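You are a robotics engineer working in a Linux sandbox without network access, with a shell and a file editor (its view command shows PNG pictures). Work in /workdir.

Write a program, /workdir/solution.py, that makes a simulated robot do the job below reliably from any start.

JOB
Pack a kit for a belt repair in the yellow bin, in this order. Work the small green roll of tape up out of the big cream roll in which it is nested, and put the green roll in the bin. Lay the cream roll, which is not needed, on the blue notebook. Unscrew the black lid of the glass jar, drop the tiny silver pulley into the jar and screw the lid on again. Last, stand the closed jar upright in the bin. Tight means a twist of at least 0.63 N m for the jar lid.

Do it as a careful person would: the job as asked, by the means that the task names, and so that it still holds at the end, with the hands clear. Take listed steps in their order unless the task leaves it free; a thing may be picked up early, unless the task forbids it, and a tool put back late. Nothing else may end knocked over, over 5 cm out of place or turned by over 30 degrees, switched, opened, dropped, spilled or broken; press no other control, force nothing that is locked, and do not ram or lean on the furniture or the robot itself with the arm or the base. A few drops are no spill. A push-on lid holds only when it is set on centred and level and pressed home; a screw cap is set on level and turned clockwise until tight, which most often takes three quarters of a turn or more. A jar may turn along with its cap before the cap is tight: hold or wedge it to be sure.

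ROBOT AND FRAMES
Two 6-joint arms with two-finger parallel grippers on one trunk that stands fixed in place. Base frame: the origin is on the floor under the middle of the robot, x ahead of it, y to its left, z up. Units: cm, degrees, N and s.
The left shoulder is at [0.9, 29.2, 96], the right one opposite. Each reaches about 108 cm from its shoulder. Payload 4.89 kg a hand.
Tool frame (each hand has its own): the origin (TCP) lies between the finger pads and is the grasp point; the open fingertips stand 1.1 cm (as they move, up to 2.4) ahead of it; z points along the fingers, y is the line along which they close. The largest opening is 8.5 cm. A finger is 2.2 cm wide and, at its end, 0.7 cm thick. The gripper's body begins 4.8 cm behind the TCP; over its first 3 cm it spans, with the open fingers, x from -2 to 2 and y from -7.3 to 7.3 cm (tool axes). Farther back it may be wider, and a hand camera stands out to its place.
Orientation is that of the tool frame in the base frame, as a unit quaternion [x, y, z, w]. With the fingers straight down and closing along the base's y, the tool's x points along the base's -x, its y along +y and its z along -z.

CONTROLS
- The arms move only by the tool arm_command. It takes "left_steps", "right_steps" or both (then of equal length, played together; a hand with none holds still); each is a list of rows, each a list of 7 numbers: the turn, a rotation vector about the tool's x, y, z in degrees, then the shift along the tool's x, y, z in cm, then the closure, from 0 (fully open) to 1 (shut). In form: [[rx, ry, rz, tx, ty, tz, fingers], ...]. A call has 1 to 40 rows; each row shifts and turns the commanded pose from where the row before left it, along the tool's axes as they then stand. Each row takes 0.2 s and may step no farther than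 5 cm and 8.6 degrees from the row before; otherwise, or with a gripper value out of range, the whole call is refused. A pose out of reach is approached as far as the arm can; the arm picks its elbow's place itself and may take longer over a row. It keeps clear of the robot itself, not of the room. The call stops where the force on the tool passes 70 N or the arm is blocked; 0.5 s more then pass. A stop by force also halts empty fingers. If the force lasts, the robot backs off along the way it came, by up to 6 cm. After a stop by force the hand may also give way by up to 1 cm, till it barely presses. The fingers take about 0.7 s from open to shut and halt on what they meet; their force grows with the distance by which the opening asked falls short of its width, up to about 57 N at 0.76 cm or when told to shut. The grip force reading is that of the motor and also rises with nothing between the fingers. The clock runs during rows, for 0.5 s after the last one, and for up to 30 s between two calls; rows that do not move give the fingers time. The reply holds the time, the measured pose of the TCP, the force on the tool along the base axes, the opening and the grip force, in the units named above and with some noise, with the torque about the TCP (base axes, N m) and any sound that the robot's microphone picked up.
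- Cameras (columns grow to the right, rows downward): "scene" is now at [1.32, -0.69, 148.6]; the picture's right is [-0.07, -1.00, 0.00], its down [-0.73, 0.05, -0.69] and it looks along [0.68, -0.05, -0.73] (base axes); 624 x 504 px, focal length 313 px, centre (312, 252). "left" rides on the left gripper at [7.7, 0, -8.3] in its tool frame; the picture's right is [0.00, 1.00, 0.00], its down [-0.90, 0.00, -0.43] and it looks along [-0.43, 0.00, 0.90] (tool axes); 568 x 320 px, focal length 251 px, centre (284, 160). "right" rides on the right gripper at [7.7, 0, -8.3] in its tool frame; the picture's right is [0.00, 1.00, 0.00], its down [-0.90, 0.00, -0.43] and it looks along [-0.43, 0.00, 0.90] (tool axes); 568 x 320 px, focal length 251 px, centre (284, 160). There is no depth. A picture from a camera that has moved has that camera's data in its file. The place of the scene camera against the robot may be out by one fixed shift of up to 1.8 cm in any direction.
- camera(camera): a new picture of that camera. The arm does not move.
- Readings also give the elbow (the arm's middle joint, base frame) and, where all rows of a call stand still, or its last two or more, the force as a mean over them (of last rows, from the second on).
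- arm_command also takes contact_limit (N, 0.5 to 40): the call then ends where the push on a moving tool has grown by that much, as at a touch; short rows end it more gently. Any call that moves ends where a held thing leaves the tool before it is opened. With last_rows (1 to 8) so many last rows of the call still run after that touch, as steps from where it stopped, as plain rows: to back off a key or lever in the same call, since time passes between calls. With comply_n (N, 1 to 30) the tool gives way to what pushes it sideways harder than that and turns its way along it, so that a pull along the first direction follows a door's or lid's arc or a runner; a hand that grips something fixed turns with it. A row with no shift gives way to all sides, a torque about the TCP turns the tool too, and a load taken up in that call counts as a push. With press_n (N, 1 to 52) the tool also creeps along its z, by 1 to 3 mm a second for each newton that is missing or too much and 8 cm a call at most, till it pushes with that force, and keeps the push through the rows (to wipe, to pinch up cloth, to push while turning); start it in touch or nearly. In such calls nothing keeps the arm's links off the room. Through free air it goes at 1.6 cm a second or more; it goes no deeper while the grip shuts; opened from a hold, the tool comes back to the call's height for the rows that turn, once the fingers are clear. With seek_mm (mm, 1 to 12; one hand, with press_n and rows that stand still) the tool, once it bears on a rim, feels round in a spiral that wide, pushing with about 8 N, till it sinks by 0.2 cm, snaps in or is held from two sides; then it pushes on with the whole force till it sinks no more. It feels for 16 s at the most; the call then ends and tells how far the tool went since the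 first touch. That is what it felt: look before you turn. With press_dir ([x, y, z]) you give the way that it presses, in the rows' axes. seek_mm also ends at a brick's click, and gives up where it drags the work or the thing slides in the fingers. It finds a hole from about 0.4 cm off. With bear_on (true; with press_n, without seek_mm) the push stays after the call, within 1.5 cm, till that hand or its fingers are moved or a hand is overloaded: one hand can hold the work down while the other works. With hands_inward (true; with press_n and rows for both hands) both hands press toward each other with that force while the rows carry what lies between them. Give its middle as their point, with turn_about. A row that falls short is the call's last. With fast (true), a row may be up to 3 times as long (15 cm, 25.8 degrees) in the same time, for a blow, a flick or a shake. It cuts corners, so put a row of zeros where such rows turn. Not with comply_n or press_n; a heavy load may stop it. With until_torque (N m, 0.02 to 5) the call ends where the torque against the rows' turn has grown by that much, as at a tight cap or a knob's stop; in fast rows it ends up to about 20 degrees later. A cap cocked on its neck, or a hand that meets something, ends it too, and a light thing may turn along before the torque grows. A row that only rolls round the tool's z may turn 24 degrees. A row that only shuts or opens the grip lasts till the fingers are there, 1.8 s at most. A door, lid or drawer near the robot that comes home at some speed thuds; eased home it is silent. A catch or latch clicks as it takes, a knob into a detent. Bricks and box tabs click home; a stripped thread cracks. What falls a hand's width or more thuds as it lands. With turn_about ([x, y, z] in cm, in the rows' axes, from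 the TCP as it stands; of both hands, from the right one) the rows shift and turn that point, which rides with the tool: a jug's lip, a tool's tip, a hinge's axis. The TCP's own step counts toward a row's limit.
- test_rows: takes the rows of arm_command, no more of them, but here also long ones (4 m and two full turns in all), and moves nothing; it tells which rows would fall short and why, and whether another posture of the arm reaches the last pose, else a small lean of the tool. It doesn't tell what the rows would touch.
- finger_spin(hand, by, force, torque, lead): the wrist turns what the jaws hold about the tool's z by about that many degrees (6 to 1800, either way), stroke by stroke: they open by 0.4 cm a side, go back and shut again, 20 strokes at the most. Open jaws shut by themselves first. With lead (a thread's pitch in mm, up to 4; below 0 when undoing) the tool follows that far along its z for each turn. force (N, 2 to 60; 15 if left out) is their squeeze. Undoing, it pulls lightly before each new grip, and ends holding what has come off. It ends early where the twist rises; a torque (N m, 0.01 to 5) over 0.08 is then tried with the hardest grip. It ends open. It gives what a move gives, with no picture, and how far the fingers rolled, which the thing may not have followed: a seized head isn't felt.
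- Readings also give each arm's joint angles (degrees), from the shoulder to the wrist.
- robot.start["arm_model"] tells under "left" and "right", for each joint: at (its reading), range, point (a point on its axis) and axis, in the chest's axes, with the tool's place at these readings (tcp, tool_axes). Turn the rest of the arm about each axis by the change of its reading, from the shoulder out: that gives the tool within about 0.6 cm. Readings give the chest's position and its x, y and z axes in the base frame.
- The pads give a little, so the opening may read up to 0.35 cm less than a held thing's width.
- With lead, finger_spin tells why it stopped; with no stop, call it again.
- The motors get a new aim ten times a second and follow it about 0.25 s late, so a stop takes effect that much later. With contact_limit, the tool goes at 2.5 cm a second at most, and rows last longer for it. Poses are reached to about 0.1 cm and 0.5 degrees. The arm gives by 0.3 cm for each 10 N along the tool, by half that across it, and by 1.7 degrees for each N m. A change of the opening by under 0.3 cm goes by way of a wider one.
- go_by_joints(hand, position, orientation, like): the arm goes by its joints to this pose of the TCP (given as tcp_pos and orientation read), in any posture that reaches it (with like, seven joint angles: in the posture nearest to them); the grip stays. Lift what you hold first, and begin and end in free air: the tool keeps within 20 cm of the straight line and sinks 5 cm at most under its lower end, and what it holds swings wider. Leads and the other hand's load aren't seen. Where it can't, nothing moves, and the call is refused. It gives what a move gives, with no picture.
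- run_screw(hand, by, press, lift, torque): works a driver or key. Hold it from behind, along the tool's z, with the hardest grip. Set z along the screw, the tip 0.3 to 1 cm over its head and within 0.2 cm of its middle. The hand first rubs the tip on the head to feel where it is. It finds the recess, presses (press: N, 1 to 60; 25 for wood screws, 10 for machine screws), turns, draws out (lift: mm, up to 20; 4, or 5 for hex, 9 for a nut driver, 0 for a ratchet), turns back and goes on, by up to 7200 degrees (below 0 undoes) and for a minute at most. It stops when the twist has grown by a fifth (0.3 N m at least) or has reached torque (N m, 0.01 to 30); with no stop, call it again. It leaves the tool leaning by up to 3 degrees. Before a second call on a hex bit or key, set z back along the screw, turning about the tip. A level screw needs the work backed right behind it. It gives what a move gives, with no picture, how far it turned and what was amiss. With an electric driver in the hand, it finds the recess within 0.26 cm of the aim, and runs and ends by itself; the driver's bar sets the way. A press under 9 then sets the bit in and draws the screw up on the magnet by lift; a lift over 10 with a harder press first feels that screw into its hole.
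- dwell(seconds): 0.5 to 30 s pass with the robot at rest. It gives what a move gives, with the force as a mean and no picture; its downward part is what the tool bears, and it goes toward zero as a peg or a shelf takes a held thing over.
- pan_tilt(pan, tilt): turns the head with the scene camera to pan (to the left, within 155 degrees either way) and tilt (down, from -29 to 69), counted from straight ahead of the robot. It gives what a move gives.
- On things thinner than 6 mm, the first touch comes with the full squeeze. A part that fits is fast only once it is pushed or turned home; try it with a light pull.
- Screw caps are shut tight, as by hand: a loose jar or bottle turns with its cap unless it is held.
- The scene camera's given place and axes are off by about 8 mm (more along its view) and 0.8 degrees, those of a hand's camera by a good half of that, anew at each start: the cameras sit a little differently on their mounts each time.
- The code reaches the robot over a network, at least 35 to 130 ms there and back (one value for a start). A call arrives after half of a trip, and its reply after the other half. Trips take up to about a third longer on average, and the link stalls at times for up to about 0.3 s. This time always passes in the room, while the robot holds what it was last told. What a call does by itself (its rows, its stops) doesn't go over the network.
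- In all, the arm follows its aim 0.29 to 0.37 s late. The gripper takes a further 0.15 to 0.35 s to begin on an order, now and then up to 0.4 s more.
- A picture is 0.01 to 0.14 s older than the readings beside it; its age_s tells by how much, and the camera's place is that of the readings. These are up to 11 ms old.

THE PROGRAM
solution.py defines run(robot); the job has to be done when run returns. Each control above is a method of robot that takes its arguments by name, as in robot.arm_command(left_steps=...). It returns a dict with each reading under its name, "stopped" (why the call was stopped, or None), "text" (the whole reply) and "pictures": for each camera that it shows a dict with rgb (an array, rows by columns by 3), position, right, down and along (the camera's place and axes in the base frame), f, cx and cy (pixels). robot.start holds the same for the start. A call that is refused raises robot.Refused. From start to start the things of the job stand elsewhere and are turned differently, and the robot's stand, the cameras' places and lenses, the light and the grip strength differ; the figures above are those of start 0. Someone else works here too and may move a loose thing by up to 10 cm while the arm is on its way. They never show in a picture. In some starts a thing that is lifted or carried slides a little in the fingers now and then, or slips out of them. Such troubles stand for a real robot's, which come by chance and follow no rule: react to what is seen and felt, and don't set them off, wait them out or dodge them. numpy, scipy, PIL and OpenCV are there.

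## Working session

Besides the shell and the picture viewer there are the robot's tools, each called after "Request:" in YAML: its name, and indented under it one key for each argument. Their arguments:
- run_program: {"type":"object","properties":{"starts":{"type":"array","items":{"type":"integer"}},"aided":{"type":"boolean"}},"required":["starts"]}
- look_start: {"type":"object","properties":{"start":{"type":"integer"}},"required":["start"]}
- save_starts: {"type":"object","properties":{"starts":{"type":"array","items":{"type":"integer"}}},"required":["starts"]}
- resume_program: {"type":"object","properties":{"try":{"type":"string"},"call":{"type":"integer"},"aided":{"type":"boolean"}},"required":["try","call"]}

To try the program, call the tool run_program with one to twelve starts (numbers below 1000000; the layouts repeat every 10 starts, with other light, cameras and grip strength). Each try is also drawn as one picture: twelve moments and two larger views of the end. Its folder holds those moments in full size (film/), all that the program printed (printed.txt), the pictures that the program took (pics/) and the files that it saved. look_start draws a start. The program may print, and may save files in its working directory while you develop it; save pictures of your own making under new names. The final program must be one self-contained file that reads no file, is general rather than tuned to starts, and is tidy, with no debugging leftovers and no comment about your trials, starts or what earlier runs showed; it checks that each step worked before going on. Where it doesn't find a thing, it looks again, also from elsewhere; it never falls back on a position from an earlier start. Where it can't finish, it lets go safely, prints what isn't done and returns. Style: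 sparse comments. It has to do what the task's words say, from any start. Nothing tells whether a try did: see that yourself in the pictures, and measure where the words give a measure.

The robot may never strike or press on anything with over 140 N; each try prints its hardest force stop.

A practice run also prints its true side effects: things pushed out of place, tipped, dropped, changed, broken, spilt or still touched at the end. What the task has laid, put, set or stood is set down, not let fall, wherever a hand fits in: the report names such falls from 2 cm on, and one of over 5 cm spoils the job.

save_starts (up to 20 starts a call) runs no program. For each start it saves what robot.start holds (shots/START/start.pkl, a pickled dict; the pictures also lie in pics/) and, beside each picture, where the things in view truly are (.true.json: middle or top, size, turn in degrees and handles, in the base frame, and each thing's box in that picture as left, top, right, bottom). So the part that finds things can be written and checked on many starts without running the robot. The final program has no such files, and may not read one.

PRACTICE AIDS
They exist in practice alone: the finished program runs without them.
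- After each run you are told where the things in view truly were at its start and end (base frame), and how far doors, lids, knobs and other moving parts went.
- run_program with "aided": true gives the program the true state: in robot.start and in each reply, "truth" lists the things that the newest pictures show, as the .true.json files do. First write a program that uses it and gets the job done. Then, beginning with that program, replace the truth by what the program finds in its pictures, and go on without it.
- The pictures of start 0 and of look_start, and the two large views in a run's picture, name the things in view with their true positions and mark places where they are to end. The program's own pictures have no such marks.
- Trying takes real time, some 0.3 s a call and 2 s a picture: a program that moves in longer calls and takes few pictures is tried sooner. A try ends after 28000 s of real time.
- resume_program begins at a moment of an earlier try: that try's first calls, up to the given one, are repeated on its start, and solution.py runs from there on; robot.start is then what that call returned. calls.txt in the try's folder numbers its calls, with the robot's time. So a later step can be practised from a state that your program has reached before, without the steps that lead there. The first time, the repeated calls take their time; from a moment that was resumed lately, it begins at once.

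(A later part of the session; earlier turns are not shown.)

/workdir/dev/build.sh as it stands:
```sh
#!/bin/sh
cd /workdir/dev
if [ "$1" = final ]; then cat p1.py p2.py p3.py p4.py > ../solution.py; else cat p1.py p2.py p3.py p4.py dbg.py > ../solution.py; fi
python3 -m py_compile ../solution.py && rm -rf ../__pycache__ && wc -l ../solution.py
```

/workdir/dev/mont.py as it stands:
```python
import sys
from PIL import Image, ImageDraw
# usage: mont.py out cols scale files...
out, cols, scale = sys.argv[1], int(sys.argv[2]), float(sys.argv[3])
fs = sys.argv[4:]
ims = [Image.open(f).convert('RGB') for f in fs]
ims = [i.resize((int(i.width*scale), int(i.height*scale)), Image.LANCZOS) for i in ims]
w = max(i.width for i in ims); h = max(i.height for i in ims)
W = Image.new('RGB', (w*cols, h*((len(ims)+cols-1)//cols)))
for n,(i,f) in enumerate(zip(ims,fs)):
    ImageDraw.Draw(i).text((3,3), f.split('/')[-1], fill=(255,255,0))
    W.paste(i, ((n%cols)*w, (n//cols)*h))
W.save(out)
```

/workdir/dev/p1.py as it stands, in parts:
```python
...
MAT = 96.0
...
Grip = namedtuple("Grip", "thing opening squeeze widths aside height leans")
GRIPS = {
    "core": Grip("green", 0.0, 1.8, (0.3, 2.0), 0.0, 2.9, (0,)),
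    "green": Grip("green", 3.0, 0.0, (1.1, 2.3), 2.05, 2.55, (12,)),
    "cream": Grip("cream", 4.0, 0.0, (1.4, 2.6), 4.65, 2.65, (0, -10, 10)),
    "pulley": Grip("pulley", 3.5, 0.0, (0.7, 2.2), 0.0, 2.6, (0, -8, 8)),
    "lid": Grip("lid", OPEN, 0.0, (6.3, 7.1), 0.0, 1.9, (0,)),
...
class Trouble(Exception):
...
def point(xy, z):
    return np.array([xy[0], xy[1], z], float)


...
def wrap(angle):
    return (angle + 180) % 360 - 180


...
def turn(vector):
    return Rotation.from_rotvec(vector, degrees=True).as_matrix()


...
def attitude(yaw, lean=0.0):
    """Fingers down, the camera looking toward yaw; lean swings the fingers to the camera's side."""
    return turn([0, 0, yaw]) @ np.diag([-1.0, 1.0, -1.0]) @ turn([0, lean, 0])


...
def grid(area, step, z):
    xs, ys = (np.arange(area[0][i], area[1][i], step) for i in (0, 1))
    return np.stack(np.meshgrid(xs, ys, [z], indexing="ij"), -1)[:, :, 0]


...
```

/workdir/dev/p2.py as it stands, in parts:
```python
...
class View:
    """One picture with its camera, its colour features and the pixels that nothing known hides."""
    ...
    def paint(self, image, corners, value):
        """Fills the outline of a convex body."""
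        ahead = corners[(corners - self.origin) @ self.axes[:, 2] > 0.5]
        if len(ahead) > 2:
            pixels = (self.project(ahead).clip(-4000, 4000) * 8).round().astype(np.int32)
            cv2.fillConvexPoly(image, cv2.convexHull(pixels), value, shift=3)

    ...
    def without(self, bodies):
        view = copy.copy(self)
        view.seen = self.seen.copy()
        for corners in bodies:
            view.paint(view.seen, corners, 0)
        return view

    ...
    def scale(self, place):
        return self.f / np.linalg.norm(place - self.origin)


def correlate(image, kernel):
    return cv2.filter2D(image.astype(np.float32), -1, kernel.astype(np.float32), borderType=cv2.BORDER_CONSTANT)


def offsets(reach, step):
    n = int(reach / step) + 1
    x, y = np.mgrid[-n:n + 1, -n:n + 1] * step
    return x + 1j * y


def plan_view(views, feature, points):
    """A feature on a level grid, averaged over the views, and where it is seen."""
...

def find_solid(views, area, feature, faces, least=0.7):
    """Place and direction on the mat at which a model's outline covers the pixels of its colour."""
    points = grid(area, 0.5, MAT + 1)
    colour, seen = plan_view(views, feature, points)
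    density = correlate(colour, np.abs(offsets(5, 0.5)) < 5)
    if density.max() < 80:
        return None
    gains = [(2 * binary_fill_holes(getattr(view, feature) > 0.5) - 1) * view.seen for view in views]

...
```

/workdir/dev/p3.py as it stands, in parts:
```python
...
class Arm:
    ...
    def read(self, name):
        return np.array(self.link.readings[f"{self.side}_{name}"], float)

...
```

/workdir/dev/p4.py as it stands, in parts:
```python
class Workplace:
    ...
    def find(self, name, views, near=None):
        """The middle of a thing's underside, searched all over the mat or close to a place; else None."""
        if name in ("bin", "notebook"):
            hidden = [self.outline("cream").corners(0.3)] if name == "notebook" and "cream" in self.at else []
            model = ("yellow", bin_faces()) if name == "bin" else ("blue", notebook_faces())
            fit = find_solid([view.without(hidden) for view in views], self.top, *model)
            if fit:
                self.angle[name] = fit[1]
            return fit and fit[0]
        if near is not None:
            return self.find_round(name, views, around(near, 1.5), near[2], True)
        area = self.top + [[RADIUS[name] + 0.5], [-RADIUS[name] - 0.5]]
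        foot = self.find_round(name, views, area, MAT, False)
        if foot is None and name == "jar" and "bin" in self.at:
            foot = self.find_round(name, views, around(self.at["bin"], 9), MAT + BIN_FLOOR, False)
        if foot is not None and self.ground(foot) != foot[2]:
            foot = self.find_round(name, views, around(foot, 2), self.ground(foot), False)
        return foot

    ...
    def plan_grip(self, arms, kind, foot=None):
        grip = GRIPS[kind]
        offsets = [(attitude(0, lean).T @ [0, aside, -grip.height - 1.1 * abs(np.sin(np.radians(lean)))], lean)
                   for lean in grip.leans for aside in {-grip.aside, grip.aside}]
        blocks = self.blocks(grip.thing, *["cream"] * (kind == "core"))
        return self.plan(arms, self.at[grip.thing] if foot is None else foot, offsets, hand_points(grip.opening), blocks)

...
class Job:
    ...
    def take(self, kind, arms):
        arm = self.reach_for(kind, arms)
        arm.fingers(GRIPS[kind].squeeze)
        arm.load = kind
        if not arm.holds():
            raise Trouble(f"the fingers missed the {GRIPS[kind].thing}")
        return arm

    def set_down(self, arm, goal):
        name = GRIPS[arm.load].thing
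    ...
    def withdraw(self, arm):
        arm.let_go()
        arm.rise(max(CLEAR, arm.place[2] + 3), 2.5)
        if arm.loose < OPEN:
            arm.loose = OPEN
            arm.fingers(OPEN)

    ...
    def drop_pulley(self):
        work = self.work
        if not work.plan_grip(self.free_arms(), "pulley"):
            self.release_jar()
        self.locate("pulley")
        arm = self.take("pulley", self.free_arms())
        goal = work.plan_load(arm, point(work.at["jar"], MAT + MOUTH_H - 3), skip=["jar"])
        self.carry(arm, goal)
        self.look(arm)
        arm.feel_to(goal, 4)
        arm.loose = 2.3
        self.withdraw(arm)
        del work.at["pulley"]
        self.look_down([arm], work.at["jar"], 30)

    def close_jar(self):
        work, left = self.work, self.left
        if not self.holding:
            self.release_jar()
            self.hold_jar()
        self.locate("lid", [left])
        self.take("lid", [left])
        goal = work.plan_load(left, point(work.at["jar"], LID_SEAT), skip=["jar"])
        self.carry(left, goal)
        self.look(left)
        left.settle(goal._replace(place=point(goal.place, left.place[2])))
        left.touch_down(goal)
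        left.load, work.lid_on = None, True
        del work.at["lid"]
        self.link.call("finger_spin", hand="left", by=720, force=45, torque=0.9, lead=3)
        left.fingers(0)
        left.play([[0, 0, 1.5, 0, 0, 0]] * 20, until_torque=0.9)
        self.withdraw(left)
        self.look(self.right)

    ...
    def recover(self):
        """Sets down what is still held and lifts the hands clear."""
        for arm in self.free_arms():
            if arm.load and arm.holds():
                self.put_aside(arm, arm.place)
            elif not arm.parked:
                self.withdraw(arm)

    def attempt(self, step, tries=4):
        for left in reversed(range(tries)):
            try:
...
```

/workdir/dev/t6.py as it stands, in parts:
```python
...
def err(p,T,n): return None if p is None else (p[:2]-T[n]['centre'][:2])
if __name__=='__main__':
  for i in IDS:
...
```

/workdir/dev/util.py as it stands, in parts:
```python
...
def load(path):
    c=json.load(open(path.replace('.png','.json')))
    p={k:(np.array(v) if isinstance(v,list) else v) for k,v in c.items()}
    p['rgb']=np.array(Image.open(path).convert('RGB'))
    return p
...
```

```bash
cd /workdir && grep -n -B8 -A6 -m1 TROUBLE runs/011_start32/log.txt | cut -c1-210; grep -B14 -m1 TROUBLE runs/011_start31/log.txt | cut -c1-200; for r in 31 32; do n=$(grep 'lay_cream.*watch.*PIC' runs/011_start$r/log.txt | head -2 | cut -d' ' -f1); for k in $n; do ls runs/011_start$r/pics/$(printf %03d $k)_*.png; done; done > /tmp/f; python3 dev/mont.py v/m.png 2 1 $(cat /tmp/f)
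```

```text
60-      find green  [48.5  -9.85 96.  ] err [0.   0.05] 
61-39 87s pack_green>take>reach_for>travel>move r [ 47.33  -8.19 113.  ] F [0.5, 0.0, -1.4] T [0.01, -0.02, 0.0] w 8.55 g 0.1   
62-40 pack_green>take>reach_for>_l>look PIC right
63-      find green near [48.4  -9.85 96.  ] err [-0.1   0.05] 
64-41 89s pack_green>take>reach_for>fingers r [ 47.33  -8.19 113.  ] F [0.6, 0.9, -0.3] T [0.01, 0.0, 0.01] w 3.06 g 0.0   
65-42 95s pack_green>take>reach_for>feel_to>move r [ 46.99  -8.18 101.32] F [0.2, 0.0, -0.7] T [0.0, -0.01, 0.0] w 3.06 g 0.0   
66-43 96s pack_green>take>reach_for>settle>move r [ 47.11  -8.29 101.2 ] F [0.0, 0.2, -0.7] T [0.02, -0.02, 0.02] w 3.06 g 0.0   
67-44 99s pack_green>take>reach_for>move r [47.01 -8.29 99.93] F [0.1, 0.8, 1.6] T [-0.02, 0.03, -0.01] w 3.06 g 0.2 stopped in row 9 (right hand): the force on the tool changed by as much as was asked; the com
68:TROUBLE the right hand was stopped: stopped in row 9 (right hand): the force on the tool changed by as much as was asked; the commanded pose now lies on the row's line, as far along as the tool got
69-45 100s recover>withdraw>let_go>fingers r [47.01 -8.3  99.94] F [-0.2, 0.2, 2.0] T [-0.02, 0.0, 0.02] w 3.06 g 0.0   
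70-46 102s recover>withdraw>rise>move r [ 47.1   -8.23 112.89] F [-0.4, 0.0, 0.4] T [0.01, -0.03, -0.02] w 3.06 g 0.0   
71-47 104s recover>withdraw>fingers r [ 47.09  -8.23 112.89] F [-0.2, 0.6, -0.1] T [-0.02, 0.01, 0.01] w 8.54 g 0.1   
72-48 107s pack_green>locate>look_down>travel>move r [ 53.41  -6.91 122.29] F [-0.7, 0.7, -0.5] T [0.0, 0.0, -0.02] w 8.54 g 0.0   
73-49 pack_green>locate>look_down>_l>look PIC right
74-      find bin  [ 56.88 -23.65  96.  ] err [-0.12  0.15] 
      find cream  [52.1  1.4 96. ] err [0.1 0.1] 
77 181s lay_cream>take>reach_for>travel>move r [ 54.35  -2.52 112.95] F [-0.4, -0.7, 0.3] T [-0.02, 0.01, 0.02] w 8.51 g 0.1   
78 lay_cream>take>reach_for>_l>look PIC right
      find cream near [52.   1.3 96. ] err [-0. -0.] 
79 182s lay_cream>take>reach_for>fingers r [ 54.37  -2.48 112.93] F [-0.2, 0.0, 0.3] T [0.01, 0.01, -0.02] w 4.01 g 0.1   
80 188s lay_cream>take>reach_for>feel_to>move r [ 54.35  -2.78 101.11] F [0.3, 0.1, -0.1] T [0.0, 0.01, 0.03] w 4.01 g 0.0   
81 192s lay_cream>take>reach_for>move r [54.33 -2.73 98.73] F [-0.5, -0.5, -0.8] T [0.0, 0.03, 0.01] w 4.01 g 0.1   
82 193s lay_cream>take>fingers r [54.32 -2.73 98.73] F [0.0, 0.6, 0.0] T [-0.03, -0.02, 0.0] w 1.96 g 52.5   
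83 195s lay_cream>deliver>carry>rise>move r [ 54.39  -2.73 101.11] F [-0.3, -0.2, -1.6] T [-0.06, -0.02, -0.04] w 1.96 g 53.1   
84 198s lay_cream>deliver>carry>move r [ 67.92   0.64 101.12] F [0.0, 0.5, -1.2] T [-0.02, -0.01, -0.01] w 1.96 g 52.4   
85 201s lay_cream>deliver>watch>park>move l [ 31.35  34.51 136.19] F [0.2, -0.6, -0.6] T [0.01, 0.02, 0.0] w 8.52 g 0.0   
86 lay_cream>deliver>watch>_l>look PIC right
87 lay_cream>deliver>watch>_l>look PIC left
      find notebook  None  [69.9, 4.9, 96.6]
TROUBLE the notebook is not in sightls: cannot access 'runs/011_start31/pics/087_*.png': No such file or directory
ls: cannot access 'runs/011_start32/pics/082_*.png': No such file or directory
ls: cannot access 'runs/011_start32/pics/083_*.png': No such file or directory
```

View /workdir/v/m.png

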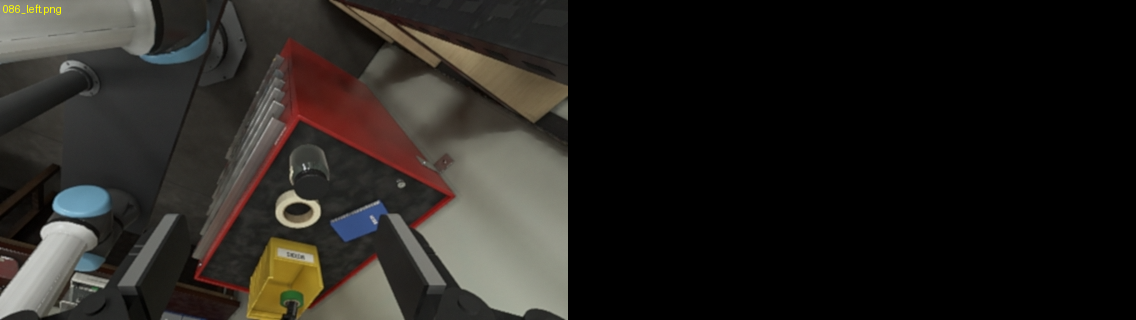

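```bash
cd /workdir/dev && cat > sh.py <<'E'
# usage: sh.py run pattern [max] [scale] [cols] [mask]  -> montage of the program's pictures whose call path matches
exec(open('/workdir/dev/p1.py').read()+open('/workdir/dev/p2.py').read()+open('/workdir/dev/p3.py').read()+open('/workdir/dev/p4.py').read())
import pickle, glob, json, sys, re
from PIL import Image
np.set_printoptions(precision=2, suppress=True, linewidth=200)
def loadpic(f):
    p={k:(np.array(v) if isinstance(v,list) else v) for k,v in json.load(open(f[:-3]+'json')).items()}; p['rgb']=np.array(Image.open(f).convert('RGB')); return p
def shots(run):
    d=glob.glob(f'/workdir/runs/{run}')[-1]; S=pickle.load(open(d+'/shots.pkl','rb'))
    F=[f for f in sorted(glob.glob(d+'/pics/*.png')) if '/000_' not in f and 'scene' not in f]
    for s,f in zip(S,F): s['file']=f
    return S
def view(s): return View(loadpic(s['file']),s['mount'],s['opening'])
def montage(ims,cols,scale=1):
    ims=[cv2.resize(i,None,fx=scale,fy=scale,interpolation=cv2.INTER_AREA if scale<1 else cv2.INTER_CUBIC) for i in ims]
    ims+=[0*ims[0]]*(-len(ims)%cols)
    Image.fromarray(np.vstack([np.hstack(ims[k:k+cols]) for k in range(0,len(ims),cols)])).save('/workdir/v/m.png')
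if __name__=='__main__':
    a=sys.argv+[None]*5; ims=[]
    for run in a[1].split(','):
        for s in [s for s in shots(run) if re.search(a[2],'%d %s'%(s['n'],s['where']))][:int(a[3] or 6)]:
            im=(255*(loadpic(s['file'])['rgb']/255.)**.75).astype(np.uint8)
            cv2.putText(im,'%s %d %s'%(run[-3:],s['n'],s['where'][:-8][-50:]),(3,12),0,.4,(255,255,0)); ims.append(im)
    montage(ims,int(a[5] or 3),float(a[4] or 1))
E
python3 sh.py 011_start31,011_start32 'lay_cream.*watch' 2 1 2; cat ../runs/011_start31/calls.txt | sed -n 36,44p; grep -n PIC ../runs/011_start31/log.txt | sed -n 12,18p
```

```text
36 76.0 s camera
37 83.5 s arm_command
38 83.6 s camera
39 88.2 s arm_command
40 88.3 s camera
41 90.3 s arm_command
42 96.1 s arm_command
43 99.4 s arm_command
44 100.9 s arm_command
40:29 take_stock>look_down>_l>look PIC left
45:34 take_stock>look_down>_l>look PIC right
47:36 take_stock>look_down>_l>look PIC right
55:38 pack_green>locate>look_down>_l>look PIC right
62:40 pack_green>take>reach_for>_l>look PIC right
76:53 pack_green>locate>look_down>_l>look PIC right
83:55 pack_green>take>reach_for>_l>look PIC right
```

View /workdir/v/m.png

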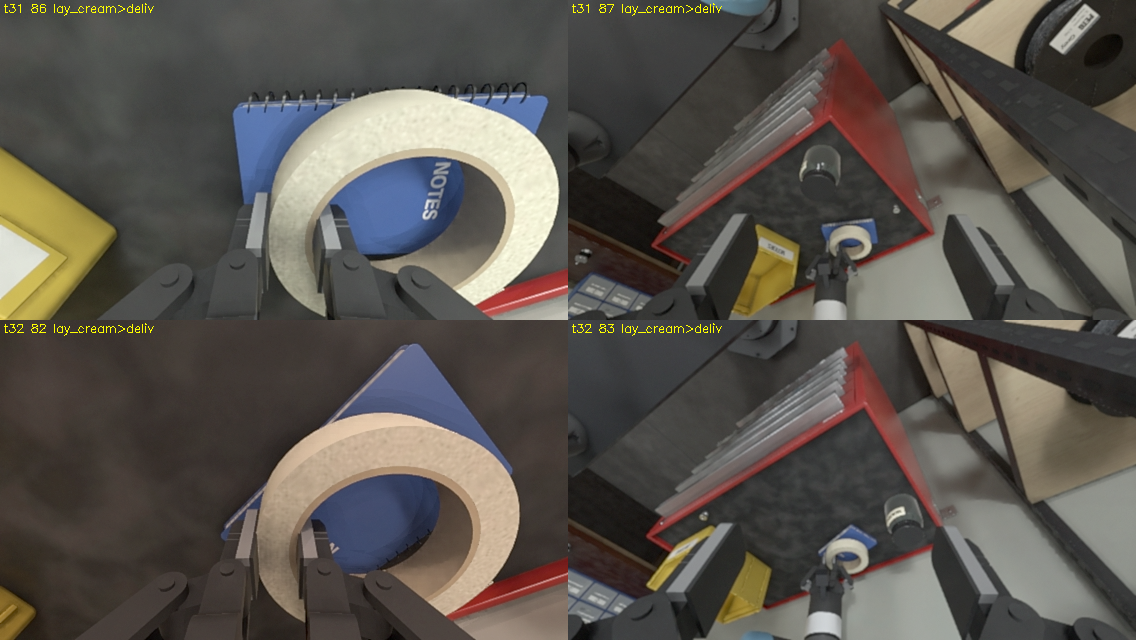

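```bash
cd /workdir/dev && python3 - <<'E'
s=open('p2.py').read()
a=s.index('def find_solid')
s=s[:a]+'''def find_solid(views, area, feature, faces, guess=None):
    """Place and direction on the mat at which a model's outline covers the pixels of its colour."""
    points = grid(area, 0.5, MAT + 1)
    density = correlate(plan_view(views, feature, points)[0], np.abs(offsets(5, 0.5)) < 5)
    if density.max() < 10:
        return None
    middle = points[density > 0.7 * density.max()].mean(0)
    areas = [view.seen / view.scale(middle) ** 2 for view in views]
    gains = [(2 * binary_fill_holes(getattr(view, feature) > 0.5) - 1) * a for view, a in zip(views, areas)]

    def overlap(p, weights=gains):
        total = 0
        for view, weight in zip(views, weights):
            mask = np.zeros(weight.shape, np.uint8)
            for face in faces:
                view.paint(mask, point(p, MAT) + face @ turn([0, 0, p[2]]).T, 1)
            total += weight[mask > 0].sum()
        return total

    def climb(p, sizes):
        score = overlap(p)
        for size in sizes:
            before = None
            while score != before:
                before = score
                for move in np.vstack([np.eye(3), -np.eye(3)]) @ turn([0, 0, -p[2]]) * size * [1, 1, 5]:
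                    if (tried := overlap(p + move)) > score + 0.2 * size:
                        p, score = p + move, tried
        return score, p

    def best(starts, sizes):
        return max((climb(p, sizes) for p in starts), key=lambda fit: fit[0])

    fine = (0.7, 0.25, 0.1)
    rough = best(sorted((point(middle, angle) for angle in range(0, 360, 30)), key=overlap)[-4:], (2, 0.7))[1]
    score, fit = best([rough, rough + [0, 0, 180]], fine)
    if guess is not None and (kept := climb(guess, fine))[0] > 0.97 * score:
        score, fit = kept
    return (point(fit, MAT), wrap(fit[2])) if score > max(0.7 * overlap(fit, areas), 8) else None


'''
open('p2.py','w').write(s)
s=open('p4.py').read()
s=s.replace('''            fit = find_solid([view.without(hidden) for view in views], self.top, *model)
''','''            guess = point(self.at[name], self.angle[name]) if name in self.at else None
            fit = find_solid([view.without(hidden) for view in views], self.top, *model, guess)
''')
s=s.replace('''        offsets = [(attitude(0, lean).T @ [0, aside, -grip.height - 1.1 * abs(np.sin(np.radians(lean)))], lean)
                   for lean in grip.leans for aside in {-grip.aside, grip.aside}]
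''','''        offsets = []
        for lean, aside in itertools.product(grip.leans, {-grip.aside, grip.aside}):
            slant = np.sin(np.radians(lean))
            offsets.append((attitude(0, lean).T @ [-1.7 * slant, aside, -grip.height - 1.1 * abs(slant)], lean))
''')
s=s.replace('''            raise Trouble(f"the fingers missed the {GRIPS[kind].thing}")
        return arm
''','''            raise Trouble(f"the fingers missed the {GRIPS[kind].thing}")
        del self.work.at[GRIPS[kind].thing]
        return arm
''')
s=s.replace('''            elif not arm.parked:
                self.withdraw(arm)
''','''            elif not arm.parked:
                if arm.load:
                    self.work.at[GRIPS[arm.load].thing] = point(arm.place, MAT)
                self.withdraw(arm)
''')
s=s.replace("        del work.at[\"pulley\"]\n","").replace("        del work.at[\"lid\"]\n","")
open('p4.py','w').write(s)
s=open('p1.py').read()
s=s.replace('Grip("green", 3.0, 0.0, (1.1, 2.3), 2.05, 2.55, (12,))','Grip("green", 3.3, 0.0, (1.1, 2.3), 2.0, 2.55, (12,))')
open('p1.py','w').write(s)
E
./build.sh
```

```text
1160 ../solution.py
```

Request:
run_program:
  starts: [31,32]
  aided: true

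```text
start 31: the program ran to its end; ended at 360 s after 156 calls; force stops 0; side effects: none; picture: runs/012_start31/film.png
truly, at the start (base frame, cm): insulating tape middle [52.0, 1.3, 96.9], turned 180.0 degrees; parts bin middle [60.8, -23.1, 102.2], turned -170.0 degrees; masking tape middle [52.0, 1.3, 97.2], turned 180.0 degrees; notebook middle [69.9, 4.9, 96.6], turned -28.0 degrees; wash jar middle [46.2, 15.3, 100.9], turned -47.0 degrees; belt pulley middle [69.2, 20.4, 96.8], turned -27.0 degrees; motor bin top [60.8, -23.1, 96.4], turned -170.0 degrees; jar lid middle [46.2, 15.3, 105.4], turned -47.0 degrees; top tool chest drawer middle [51.7, -10.0, 87.2], slid to 0.0 (shut 0.0, open 37.5)
truly, at the end (base frame, cm): parts bin middle [60.8, -23.1, 102.2], turned -170.0 degrees; masking tape middle [53.9, 1.6, 97.2], turned 145.0 degrees; notebook middle [69.9, 4.9, 96.6], turned -28.0 degrees; wash jar middle [46.2, 15.3, 100.9], turned -47.0 degrees; belt pulley middle [69.2, 20.4, 96.8], turned -27.0 degrees; motor bin top [60.8, -23.1, 96.4], turned -170.0 degrees; jar lid middle [46.2, 15.3, 105.4], turned -47.0 degrees
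truly, parts that move: top tool chest drawer slides from 0 (shut) to 375 (open) mm: 0 at the start, 0 to 0 on the way, 0 at the end; second tool chest drawer slides from 0 (shut) to 375 (open) mm: 0 at the start, 0 to 0 on the way, 0 at the end; third tool chest drawer slides from 0 (shut) to 375 (open) mm: 0 at the start, 0 to 0 on the way, 0 at the end; fourth tool chest drawer slides from 0 (shut) to 375 (open) mm: 0 at the start, 0 to 0 on the way, 0 at the end
Trouble: the notebook is not in sight
Trouble: the notebook is not in sight
Trouble: the notebook is not in sight
Trouble: the notebook is not in sight
Not done: lay the cream roll on the notebook; unscrew the lid; drop the pulley into the jar; screw the lid on; stand the jar in the bin

start 32: the program ran to its end; ended at 320 s after 138 calls; force stops 0; side effects: none; picture: runs/012_start32/film.png
truly, at the start (base frame, cm): insulating tape middle [48.5, -9.9, 96.9], turned -180.0 degrees; parts bin middle [57.0, -23.8, 102.2], turned -90.0 degrees; masking tape middle [53.7, -0.8, 97.2], turned -180.0 degrees; notebook middle [71.7, 8.8, 96.6], turned -163.0 degrees; wash jar middle [65.9, 28.0, 100.9], turned -73.0 degrees; belt pulley middle [42.0, -14.7, 96.8], turned 26.0 degrees; motor bin top [57.0, -23.8, 96.4], turned -90.0 degrees; jar lid middle [65.9, 28.0, 105.4], turned -73.0 degrees
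truly, at the end (base frame, cm): insulating tape middle [49.7, -24.3, 97.3], turned 70.0 degrees; parts bin middle [57.0, -23.9, 102.2], turned -90.0 degrees; masking tape middle [59.9, -0.2, 97.2], turned -179.0 degrees; notebook middle [71.7, 8.8, 96.6], turned -163.0 degrees; wash jar middle [65.9, 28.0, 100.9], turned -73.0 degrees; belt pulley middle [42.0, -14.7, 96.8], turned 26.0 degrees; motor bin top [57.0, -23.9, 96.4], turned -90.0 degrees
truly, parts that move: top tool chest drawer slides from 0 (shut) to 375 (open) mm: 0 at the start, 0 to 0 on the way, 0 at the end; second tool chest drawer slides from 0 (shut) to 375 (open) mm: 0 at the start, 0 to 0 on the way, 0 at the end; third tool chest drawer slides from 0 (shut) to 375 (open) mm: 0 at the start, 0 to 0 on the way, 0 at the end; fourth tool chest drawer slides from 0 (shut) to 375 (open) mm: 0 at the start, 0 to 0 on the way, 0 at the end
Trouble: the notebook is not in sight
Trouble: the notebook is not in sight
Trouble: the notebook is not in sight
Trouble: the notebook is not in sight
Not done: lay the cream roll on the notebook; unscrew the lid; drop the pulley into the jar; screw the lid on; stand the jar in the bin
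```

```bash
cd /workdir && ls && ls dev && ls runs
```

```text
dev
pics
runs
shots
solution.py
start0
v
base0.py
base1.py
build.sh
dbg.py
e1.py
e2.py
e3.py
e4.py
e5.py
e6.py
e7.py
kin.py
mont.py
mounts.pkl
p1.py
p1_old.py
p2.py
p2_old.py
p3.py
p4.py
sh.py
t1.py
t10.py
t11.py
t2.py
t3.py
t4.py
t5.py
t6.py
t7.py
t8.py
t9.py
util.py
002_start3
003_start1
004_start1
005_start1
006_start1
007_start1
008_start1
009_start20
009_start21
009_start22
009_start23
009_start24
009_start25
009_start26
009_start27
009_start28
009_start29
010_start31
010_start32
011_start31
011_start32
012_start31
012_start32
```

```bash
cd /workdir && cat dev/p1.py dev/p2.py
```

```text
"""Packs a belt repair kit: green roll into the bin, cream roll onto the notebook,
pulley into the jar, closed jar into the bin. Units: cm, degrees, N, N m."""
import copy
import itertools
from collections import namedtuple

import cv2
import numpy as np
from scipy.ndimage import binary_fill_holes, gaussian_filter
from scipy.optimize import least_squares
from scipy.spatial.transform import Rotation

MAT = 96.0
TOP_SIZE = np.array([46.0, 68.0])
RADIUS = {"green": 3.1, "cream": 5.6, "jar": 4.0, "lid": 3.4, "pulley": 0.8}
HEIGHT = {"green": 1.9, "cream": 2.5, "jar": 10.1, "lid": 1.5, "pulley": 1.6, "bin": 12.5, "notebook": 1.2}
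GREEN_CORE, CREAM_CORE, MOUTH_R, MOUTH_H = 1.93, 4.1, 3.0, 9.8
BIN_HALF, BIN_LIP, BIN_FLOOR = np.array([11.75, 7.5]), 6.5, 0.4
BOOK_HALF = np.array([7.25, 5.0])

OPEN, WRIST = 8.53, 24.2
CAMERA_AT = np.array([7.71, 0.0, -8.27])
CAMERA_AXES = np.array([[0, 1, 0], [-0.9026, 0, -0.4306], [-0.4306, 0, 0.9026]]).T
UP = np.array([0.0, 0.0, 1.0])
CLEAR = 113.0
HOLD_Z, HOLD_LEAN, SIDEWAYS_JOINTS = 102.0, 86.0, (45, 10, 0, 110, 35, -105, 0)
LID_SEAT = MAT + 9.35

Pose = namedtuple("Pose", "place yaw lean")
Grip = namedtuple("Grip", "thing opening squeeze widths aside height leans")
GRIPS = {
    "core": Grip("green", 0.0, 1.8, (0.3, 2.0), 0.0, 2.9, (0,)),
    "green": Grip("green", 3.3, 0.0, (1.1, 2.3), 2.0, 2.55, (12,)),
    "cream": Grip("cream", 4.0, 0.0, (1.4, 2.6), 4.65, 2.65, (0, -10, 10)),
    "pulley": Grip("pulley", 3.5, 0.0, (0.7, 2.2), 0.0, 2.6, (0, -8, 8)),
    "lid": Grip("lid", OPEN, 0.0, (6.3, 7.1), 0.0, 1.9, (0,)),
    "jar": Grip("jar", OPEN, 0.0, (6.3, 7.1), 0.0, 10.4, (0,)),
}


class Trouble(Exception):
    pass


def point(xy, z):
    return np.array([xy[0], xy[1], z], float)


def heading(angle):
    a = np.radians(angle)
    return np.stack([np.cos(a), np.sin(a), 0 * a], -1)


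def bearing(v):
    return np.degrees(np.arctan2(v[..., 1], v[..., 0]))


def wrap(angle):
    return (angle + 180) % 360 - 180


def distance(a, b):
    return np.hypot(a[..., 0] - b[..., 0], a[..., 1] - b[..., 1])


def turn(vector):
    return Rotation.from_rotvec(vector, degrees=True).as_matrix()


def rotation_vector(matrix):
    return Rotation.from_matrix(matrix).as_rotvec(degrees=True)


def attitude(yaw, lean=0.0):
    """Fingers down, the camera looking toward yaw; lean swings the fingers to the camera's side."""
    return turn([0, 0, yaw]) @ np.diag([-1.0, 1.0, -1.0]) @ turn([0, lean, 0])


def lifted(pose, height):
    return pose._replace(place=pose.place + UP * height)


def tip_ahead(opening):
    return 2.4 - 1.3 * (opening / OPEN) ** 3


def circle(centre, radius, angles=np.arange(0.0, 360, 15)):
    return centre + np.asarray(radius)[..., None] * heading(angles)


def cylinder(foot, radius, height):
    return np.vstack([circle(foot, radius), circle(foot + UP * height, radius)])


def lattice(xs, ys, zs):
    return np.array(list(itertools.product(xs, ys, zs)), float)


def around(place, reach):
    return np.array([place[:2] - reach, place[:2] + reach])


def grid(area, step, z):
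    xs, ys = (np.arange(area[0][i], area[1][i], step) for i in (0, 1))
    return np.stack(np.meshgrid(xs, ys, [z], indexing="ij"), -1)[:, :, 0]


def inside(points, area):
    return ((points[..., :2] >= area[0]) & (points[..., :2] <= area[1])).all(-1)


def ramp(values, low, high):
    return np.clip((values - low) / (high - low), 0, 1).astype(np.float32)


class View:
    """One picture with its camera, its colour features and the pixels that nothing known hides."""

    def __init__(self, picture, mount=np.zeros(6), opening=None):
        self.given = (np.array(picture["position"], float),
                      np.array([picture[k] for k in ("right", "down", "along")], float).T)
        self.f, self.middle = picture["f"], np.array([picture["cx"], picture["cy"]]) - 0.5
        self.remount(mount)
        r, g, b = cv2.split(cv2.GaussianBlur(picture["rgb"].astype(np.float32), (0, 0), 0.6))
        self.grey = (r + g + b) / 3
        self.red = ramp((r - np.maximum(g, b)) / (r + 25), 0.3, 0.45) * ramp((r - g) / (g - b + 25).clip(1), 1, 1.5)
        self.yellow = ramp((np.minimum(g, 1.1 * r) - b) / (g + 25), 0.3, 0.5) * ramp(r / (g + 1), 0.75, 0.9)
        self.green = ramp((g - np.maximum(r, b)) / (g + 25), 0.08, 0.22)
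        self.blue = ramp((b - np.maximum(r, g)) / (b + 25), 0.15, 0.27)
        self.plain = 1 - np.maximum.reduce([self.red, self.yellow, self.green, self.blue])
        self.pale = self.plain * ramp(self.grey, 85, 135)
        self.shiny = self.plain * ramp(self.grey, 55, 130)
        self.seen = np.ones(self.grey.shape, np.float32)
        if opening is not None:
            self.hide_fingers(opening)

    def remount(self, mount):
        origin, axes = self.given
        self.origin, self.axes = origin + axes @ mount[:3], axes @ turn(mount[3:])

    def paint(self, image, corners, value):
        """Fills the outline of a convex body."""
        ahead = corners[(corners - self.origin) @ self.axes[:, 2] > 0.5]
        if len(ahead) > 2:
            pixels = (self.project(ahead).clip(-4000, 4000) * 8).round().astype(np.int32)
            cv2.fillConvexPoly(image, cv2.convexHull(pixels), value, shift=3)

    def hide_fingers(self, opening):
        tool = self.given[1] @ CAMERA_AXES.T
        tcp = self.given[0] - tool @ CAMERA_AT
        half, tip = opening / 2, tip_ahead(opening) + 0.2
        pad = lattice((-1.3, 1.3), (half - 0.25, half + 1.3), (tip, tip - 4))
        links = np.array([(x, y, z) for x in (-1.5, 1.5) for y, z in
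                          ((half - 0.3, tip - 4), (half + 2.8, tip - 4.5), (7.4, -6.5), (min(half, 2.5), -6.5))])
        for side, part in itertools.product((-1, 1), (pad, links)):
            self.paint(self.seen, tcp + (part * [1, side, 1]) @ tool.T, 0)

    def without(self, bodies):
        view = copy.copy(self)
        view.seen = self.seen.copy()
        for corners in bodies:
            view.paint(view.seen, corners, 0)
        return view

    def project(self, points):
        local = (points - self.origin) @ self.axes
        return self.middle + self.f * local[..., :2] / np.maximum(local[..., 2:], 0.1)

    def on_plane(self, pixels, z):
        rays = (pixels - self.middle) / self.f @ self.axes[:, :2].T + self.axes[:, 2]
        return self.origin + rays * (z - self.origin[2]) / np.minimum(rays[..., 2:], -1e-3)

    def sample(self, points, *images):
        uv = self.project(points).clip(-99, 9999).astype(np.float32)
        return [cv2.remap(image, uv[..., 0], uv[..., 1], cv2.INTER_LINEAR) for image in images]

    def scale(self, place):
        return self.f / np.linalg.norm(place - self.origin)


def correlate(image, kernel):
    return cv2.filter2D(image.astype(np.float32), -1, kernel.astype(np.float32), borderType=cv2.BORDER_CONSTANT)


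def offsets(reach, step):
    n = int(reach / step) + 1
    x, y = np.mgrid[-n:n + 1, -n:n + 1] * step
    return x + 1j * y


def plan_view(views, feature, points):
    """A feature on a level grid, averaged over the views, and where it is seen."""
    total = weight = 0
    for view in views:
        seen, values = view.sample(points, view.seen, getattr(view, feature))
        total, weight = total + seen * values, weight + seen
    return total / np.maximum(weight, 1), weight.clip(0, 1)


def template_mean(plan, template, coverage):
    share = correlate(plan[1], template / template.sum())
    mean = correlate(plan[0], template / template.sum()) / np.maximum(share, 1e-3)
    return np.where(share > coverage, mean, np.nan)


def peak(score, points, area, least):
    score = np.where(inside(points, area), np.nan_to_num(score, nan=-1.0), -1)
    index = np.unravel_index(score.argmax(), score.shape)
    return points[index].copy() if score[index] > least else None


def find_worktop(views):
    """Opposite corners of the red rim round the mat."""
    step, room = 0.3, np.array([[10, -90], [120, 90]])
    points = grid(room, step, MAT + 1.2)
    red, spot = plan_view(views, "red", points), offsets(TOP_SIZE[1] / 2 + 2, step)
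    sides = [half + sign * v for half, v in zip(TOP_SIZE / 2, (spot.real, spot.imag)) for sign in (-1, 1)]
    depth = np.minimum.reduce(sides)
    score = -3 * template_mean(red, (depth > 2.1) & (depth < 6), 0.5)
    score += template_mean(plan_view(views, "yellow", points), depth > 0, 0.5).clip(0, 0.1) * 3
    for side in sides:
        rim = template_mean(red, (side == depth) & (np.abs(depth - 0.4) < 1), 0.15)
        score += np.sqrt(np.nan_to_num(rim).clip(0)) / 4
    middle = peak(score, points, room, 0.45)
    return None if middle is None else around(middle, TOP_SIZE / 2)


def find_ring(views, area, feature, z, inner, outer, least=0.4, step=0.15):
    """Centre of a level ring or disc that stands out in this feature."""
    points = grid(area + [[-outer - 2], [outer + 2]], step, z)
    plan, radius = plan_view(views, feature, points), np.abs(offsets(outer + 2, step))
    beside = (radius < inner - 0.2) | ((radius > outer + 0.7) & (radius < outer + 1.8))
    score = template_mean(plan, (radius >= inner) & (radius < outer), 0.6) - template_mean(plan, beside, 0.4)
    return peak(score, points, area, least)


def find_outline(views, area, z, radius, smooth=True, least=0.4, step=0.12):
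    """Centre of a level circle along which the pictures have edges, however faint."""
    points = grid(area + [[-radius - 1], [radius + 1]], step, z)
    spot = offsets(radius + 0.5, step)
    band = np.exp(-0.5 * ((np.abs(spot) - radius) / step) ** 2)
    band /= band.sum()
    kernel = band * np.exp(-2j * np.angle(spot))
    edges = rough = weight = 0
    for view in views:
        clear = cv2.erode(view.seen, np.ones((5, 5)), borderValue=0)
        level = cv2.GaussianBlur(np.log(view.grey + 20), (0, 0), 0.7)
        seen, level, plain = view.sample(points, clear, level, view.plain)
        along_x, along_y = np.gradient(level, step)
        slope, seen = along_x + 1j * along_y, seen > 0.99
        power = np.abs(slope) ** 2
        edges += seen * slope ** 2 / (power + 0.15 ** 2)
        rough += seen * (3 * power / (power + 0.6 ** 2) + 2 * (1 - plain))
        weight += seen
    score = correlate(edges.real, kernel.real) - correlate(edges.imag, kernel.imag)
    if smooth:
        face = np.abs(spot) < radius - 0.4
        score -= correlate(rough, face / face.sum())
    return peak(score / np.maximum(correlate(weight, band), 0.7), points, area, least)


def rim_edges(view, centre, radius, reach, share, angles=np.arange(0.0, 360, 3)):
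    """Pixels and strengths of the edges met on spokes across a level circle, and the spokes in view."""
    pitch = 0.25 / view.scale(centre)
    radii = radius + np.arange(-reach - 4 * pitch, reach + 4 * pitch, pitch)
    seen, grey = view.sample(circle(centre, radii[None, :], angles[:, None]), view.seen, view.grey)
    slope = np.abs(gaussian_filter(np.sqrt(grey), (1.5, 2.5), order=(0, 1), mode=("wrap", "nearest")))
    before, here, after = slope[:, :-2], slope[:, 1:-1], slope[:, 2:]
    clear = gaussian_filter(seen.min(1, keepdims=True), 1.5, mode="wrap") > 0.99
    tops = clear & (here > before) & (here >= after) & (here > share * slope.max(1, keepdims=True))
    spoke, index = np.nonzero(tops)
    shift = (before - after)[tops] / (2 * (before - 2 * here + after)[tops])
    return view.project(circle(centre, radii[index + 1] + shift * pitch, angles[spoke])), here[tops], clear.sum()


def refine_circle(views, centre, radius, reach=0.55, least=0.5):
    """The exact centre of a level circle that lies within reach of the guess."""
    edges = [rim_edges(view, centre, radius, reach + 0.15, 0.1) for view in views]
    rim = np.vstack([view.on_plane(pixels, centre[2]) for view, (pixels, _, _) in zip(views, edges)])
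    weights = ramp(np.concatenate([edge[1] for edge in edges]), 0.012, 0.035)
    area = around(centre, reach)
    points = grid(area, 0.025, centre[2])
    off = distance(points[:, :, None], rim) - radius
    score = np.max([np.exp(-0.5 * ((off - bias) / 0.05) ** 2) @ weights for bias in (-0.08, -0.04, 0, 0.04)], 0)
    return peak(score / max(sum(edge[2] for edge in edges), 70), points, area, least)


def fit_mount(views, centres):
    """The camera's true seat on the hand: the one for which all views agree on the cream roll's edge."""
    rims = [rim_edges(view, centre, RADIUS["cream"], 0.6, 0.9)[0] for view, centre in zip(views, centres)]
    if min(map(len, rims)) < 40:
        return None

    def misfit(p):
        parts = [p[:6], [3 * (p[8] - RADIUS["cream"]), 0.3 * p[9]]]
        for view, pixels in zip(views, rims):
            view.remount(p[:6])
            off = distance(view.on_plane(pixels, centres[0][2]), p[6:8]) - p[8]
            parts.append(off * view.scale(centres[0]) - p[9])
        return np.concatenate(parts)

    guess = least_squares(misfit, np.r_[np.zeros(6), centres[0][:2], RADIUS["cream"], 0]).x
    fit = least_squares(misfit, guess, loss="soft_l1", f_scale=0.3)
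    return fit.x[:6] if np.abs(fit.fun[8:]).mean() < 0.3 else None


def bin_faces():
    (a, b), top = BIN_HALF, HEIGHT["bin"]
    feet = lattice((0.3 - a, a - 0.3), (0.3 - b, b - 0.3), (0,))
    tops = lattice((-a, a), (-b, b), (top,))
    lip = lattice((-a,), (-b, b), (BIN_LIP,))
    return [np.vstack([feet, lip])] + [np.vstack([feet[k], tops[k]]) for k in ([0, 2], [1, 3], [2, 3])]


def notebook_faces():
    (a, b) = BOOK_HALF
    return [lattice((-a, a), (-b, b), (0.9, HEIGHT["notebook"]))]


def find_solid(views, area, feature, faces, guess=None):
    """Place and direction on the mat at which a model's outline covers the pixels of its colour."""
    points = grid(area, 0.5, MAT + 1)
    density = correlate(plan_view(views, feature, points)[0], np.abs(offsets(5, 0.5)) < 5)
    if density.max() < 10:
        return None
    middle = points[density > 0.7 * density.max()].mean(0)
    areas = [view.seen / view.scale(middle) ** 2 for view in views]
    gains = [(2 * binary_fill_holes(getattr(view, feature) > 0.5) - 1) * a for view, a in zip(views, areas)]

    def overlap(p, weights=gains):
        total = 0
        for view, weight in zip(views, weights):
            mask = np.zeros(weight.shape, np.uint8)
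            for face in faces:
                view.paint(mask, point(p, MAT) + face @ turn([0, 0, p[2]]).T, 1)
            total += weight[mask > 0].sum()
        return total

    def climb(p, sizes):
        score = overlap(p)
        for size in sizes:
            before = None
            while score != before:
                before = score
                for move in np.vstack([np.eye(3), -np.eye(3)]) @ turn([0, 0, -p[2]]) * size * [1, 1, 5]:
                    if (tried := overlap(p + move)) > score + 0.2 * size:
                        p, score = p + move, tried
        return score, p

    def best(starts, sizes):
        return max((climb(p, sizes) for p in starts), key=lambda fit: fit[0])

    fine = (0.7, 0.25, 0.1)
    rough = best(sorted((point(middle, angle) for angle in range(0, 360, 30)), key=overlap)[-4:], (2, 0.7))[1]
    score, fit = best([rough, rough + [0, 0, 180]], fine)
    if guess is not None and (kept := climb(guess, fine))[0] > 0.97 * score:
        score, fit = kept
    return (point(fit, MAT), wrap(fit[2])) if score > max(0.7 * overlap(fit, areas), 8) else None
```

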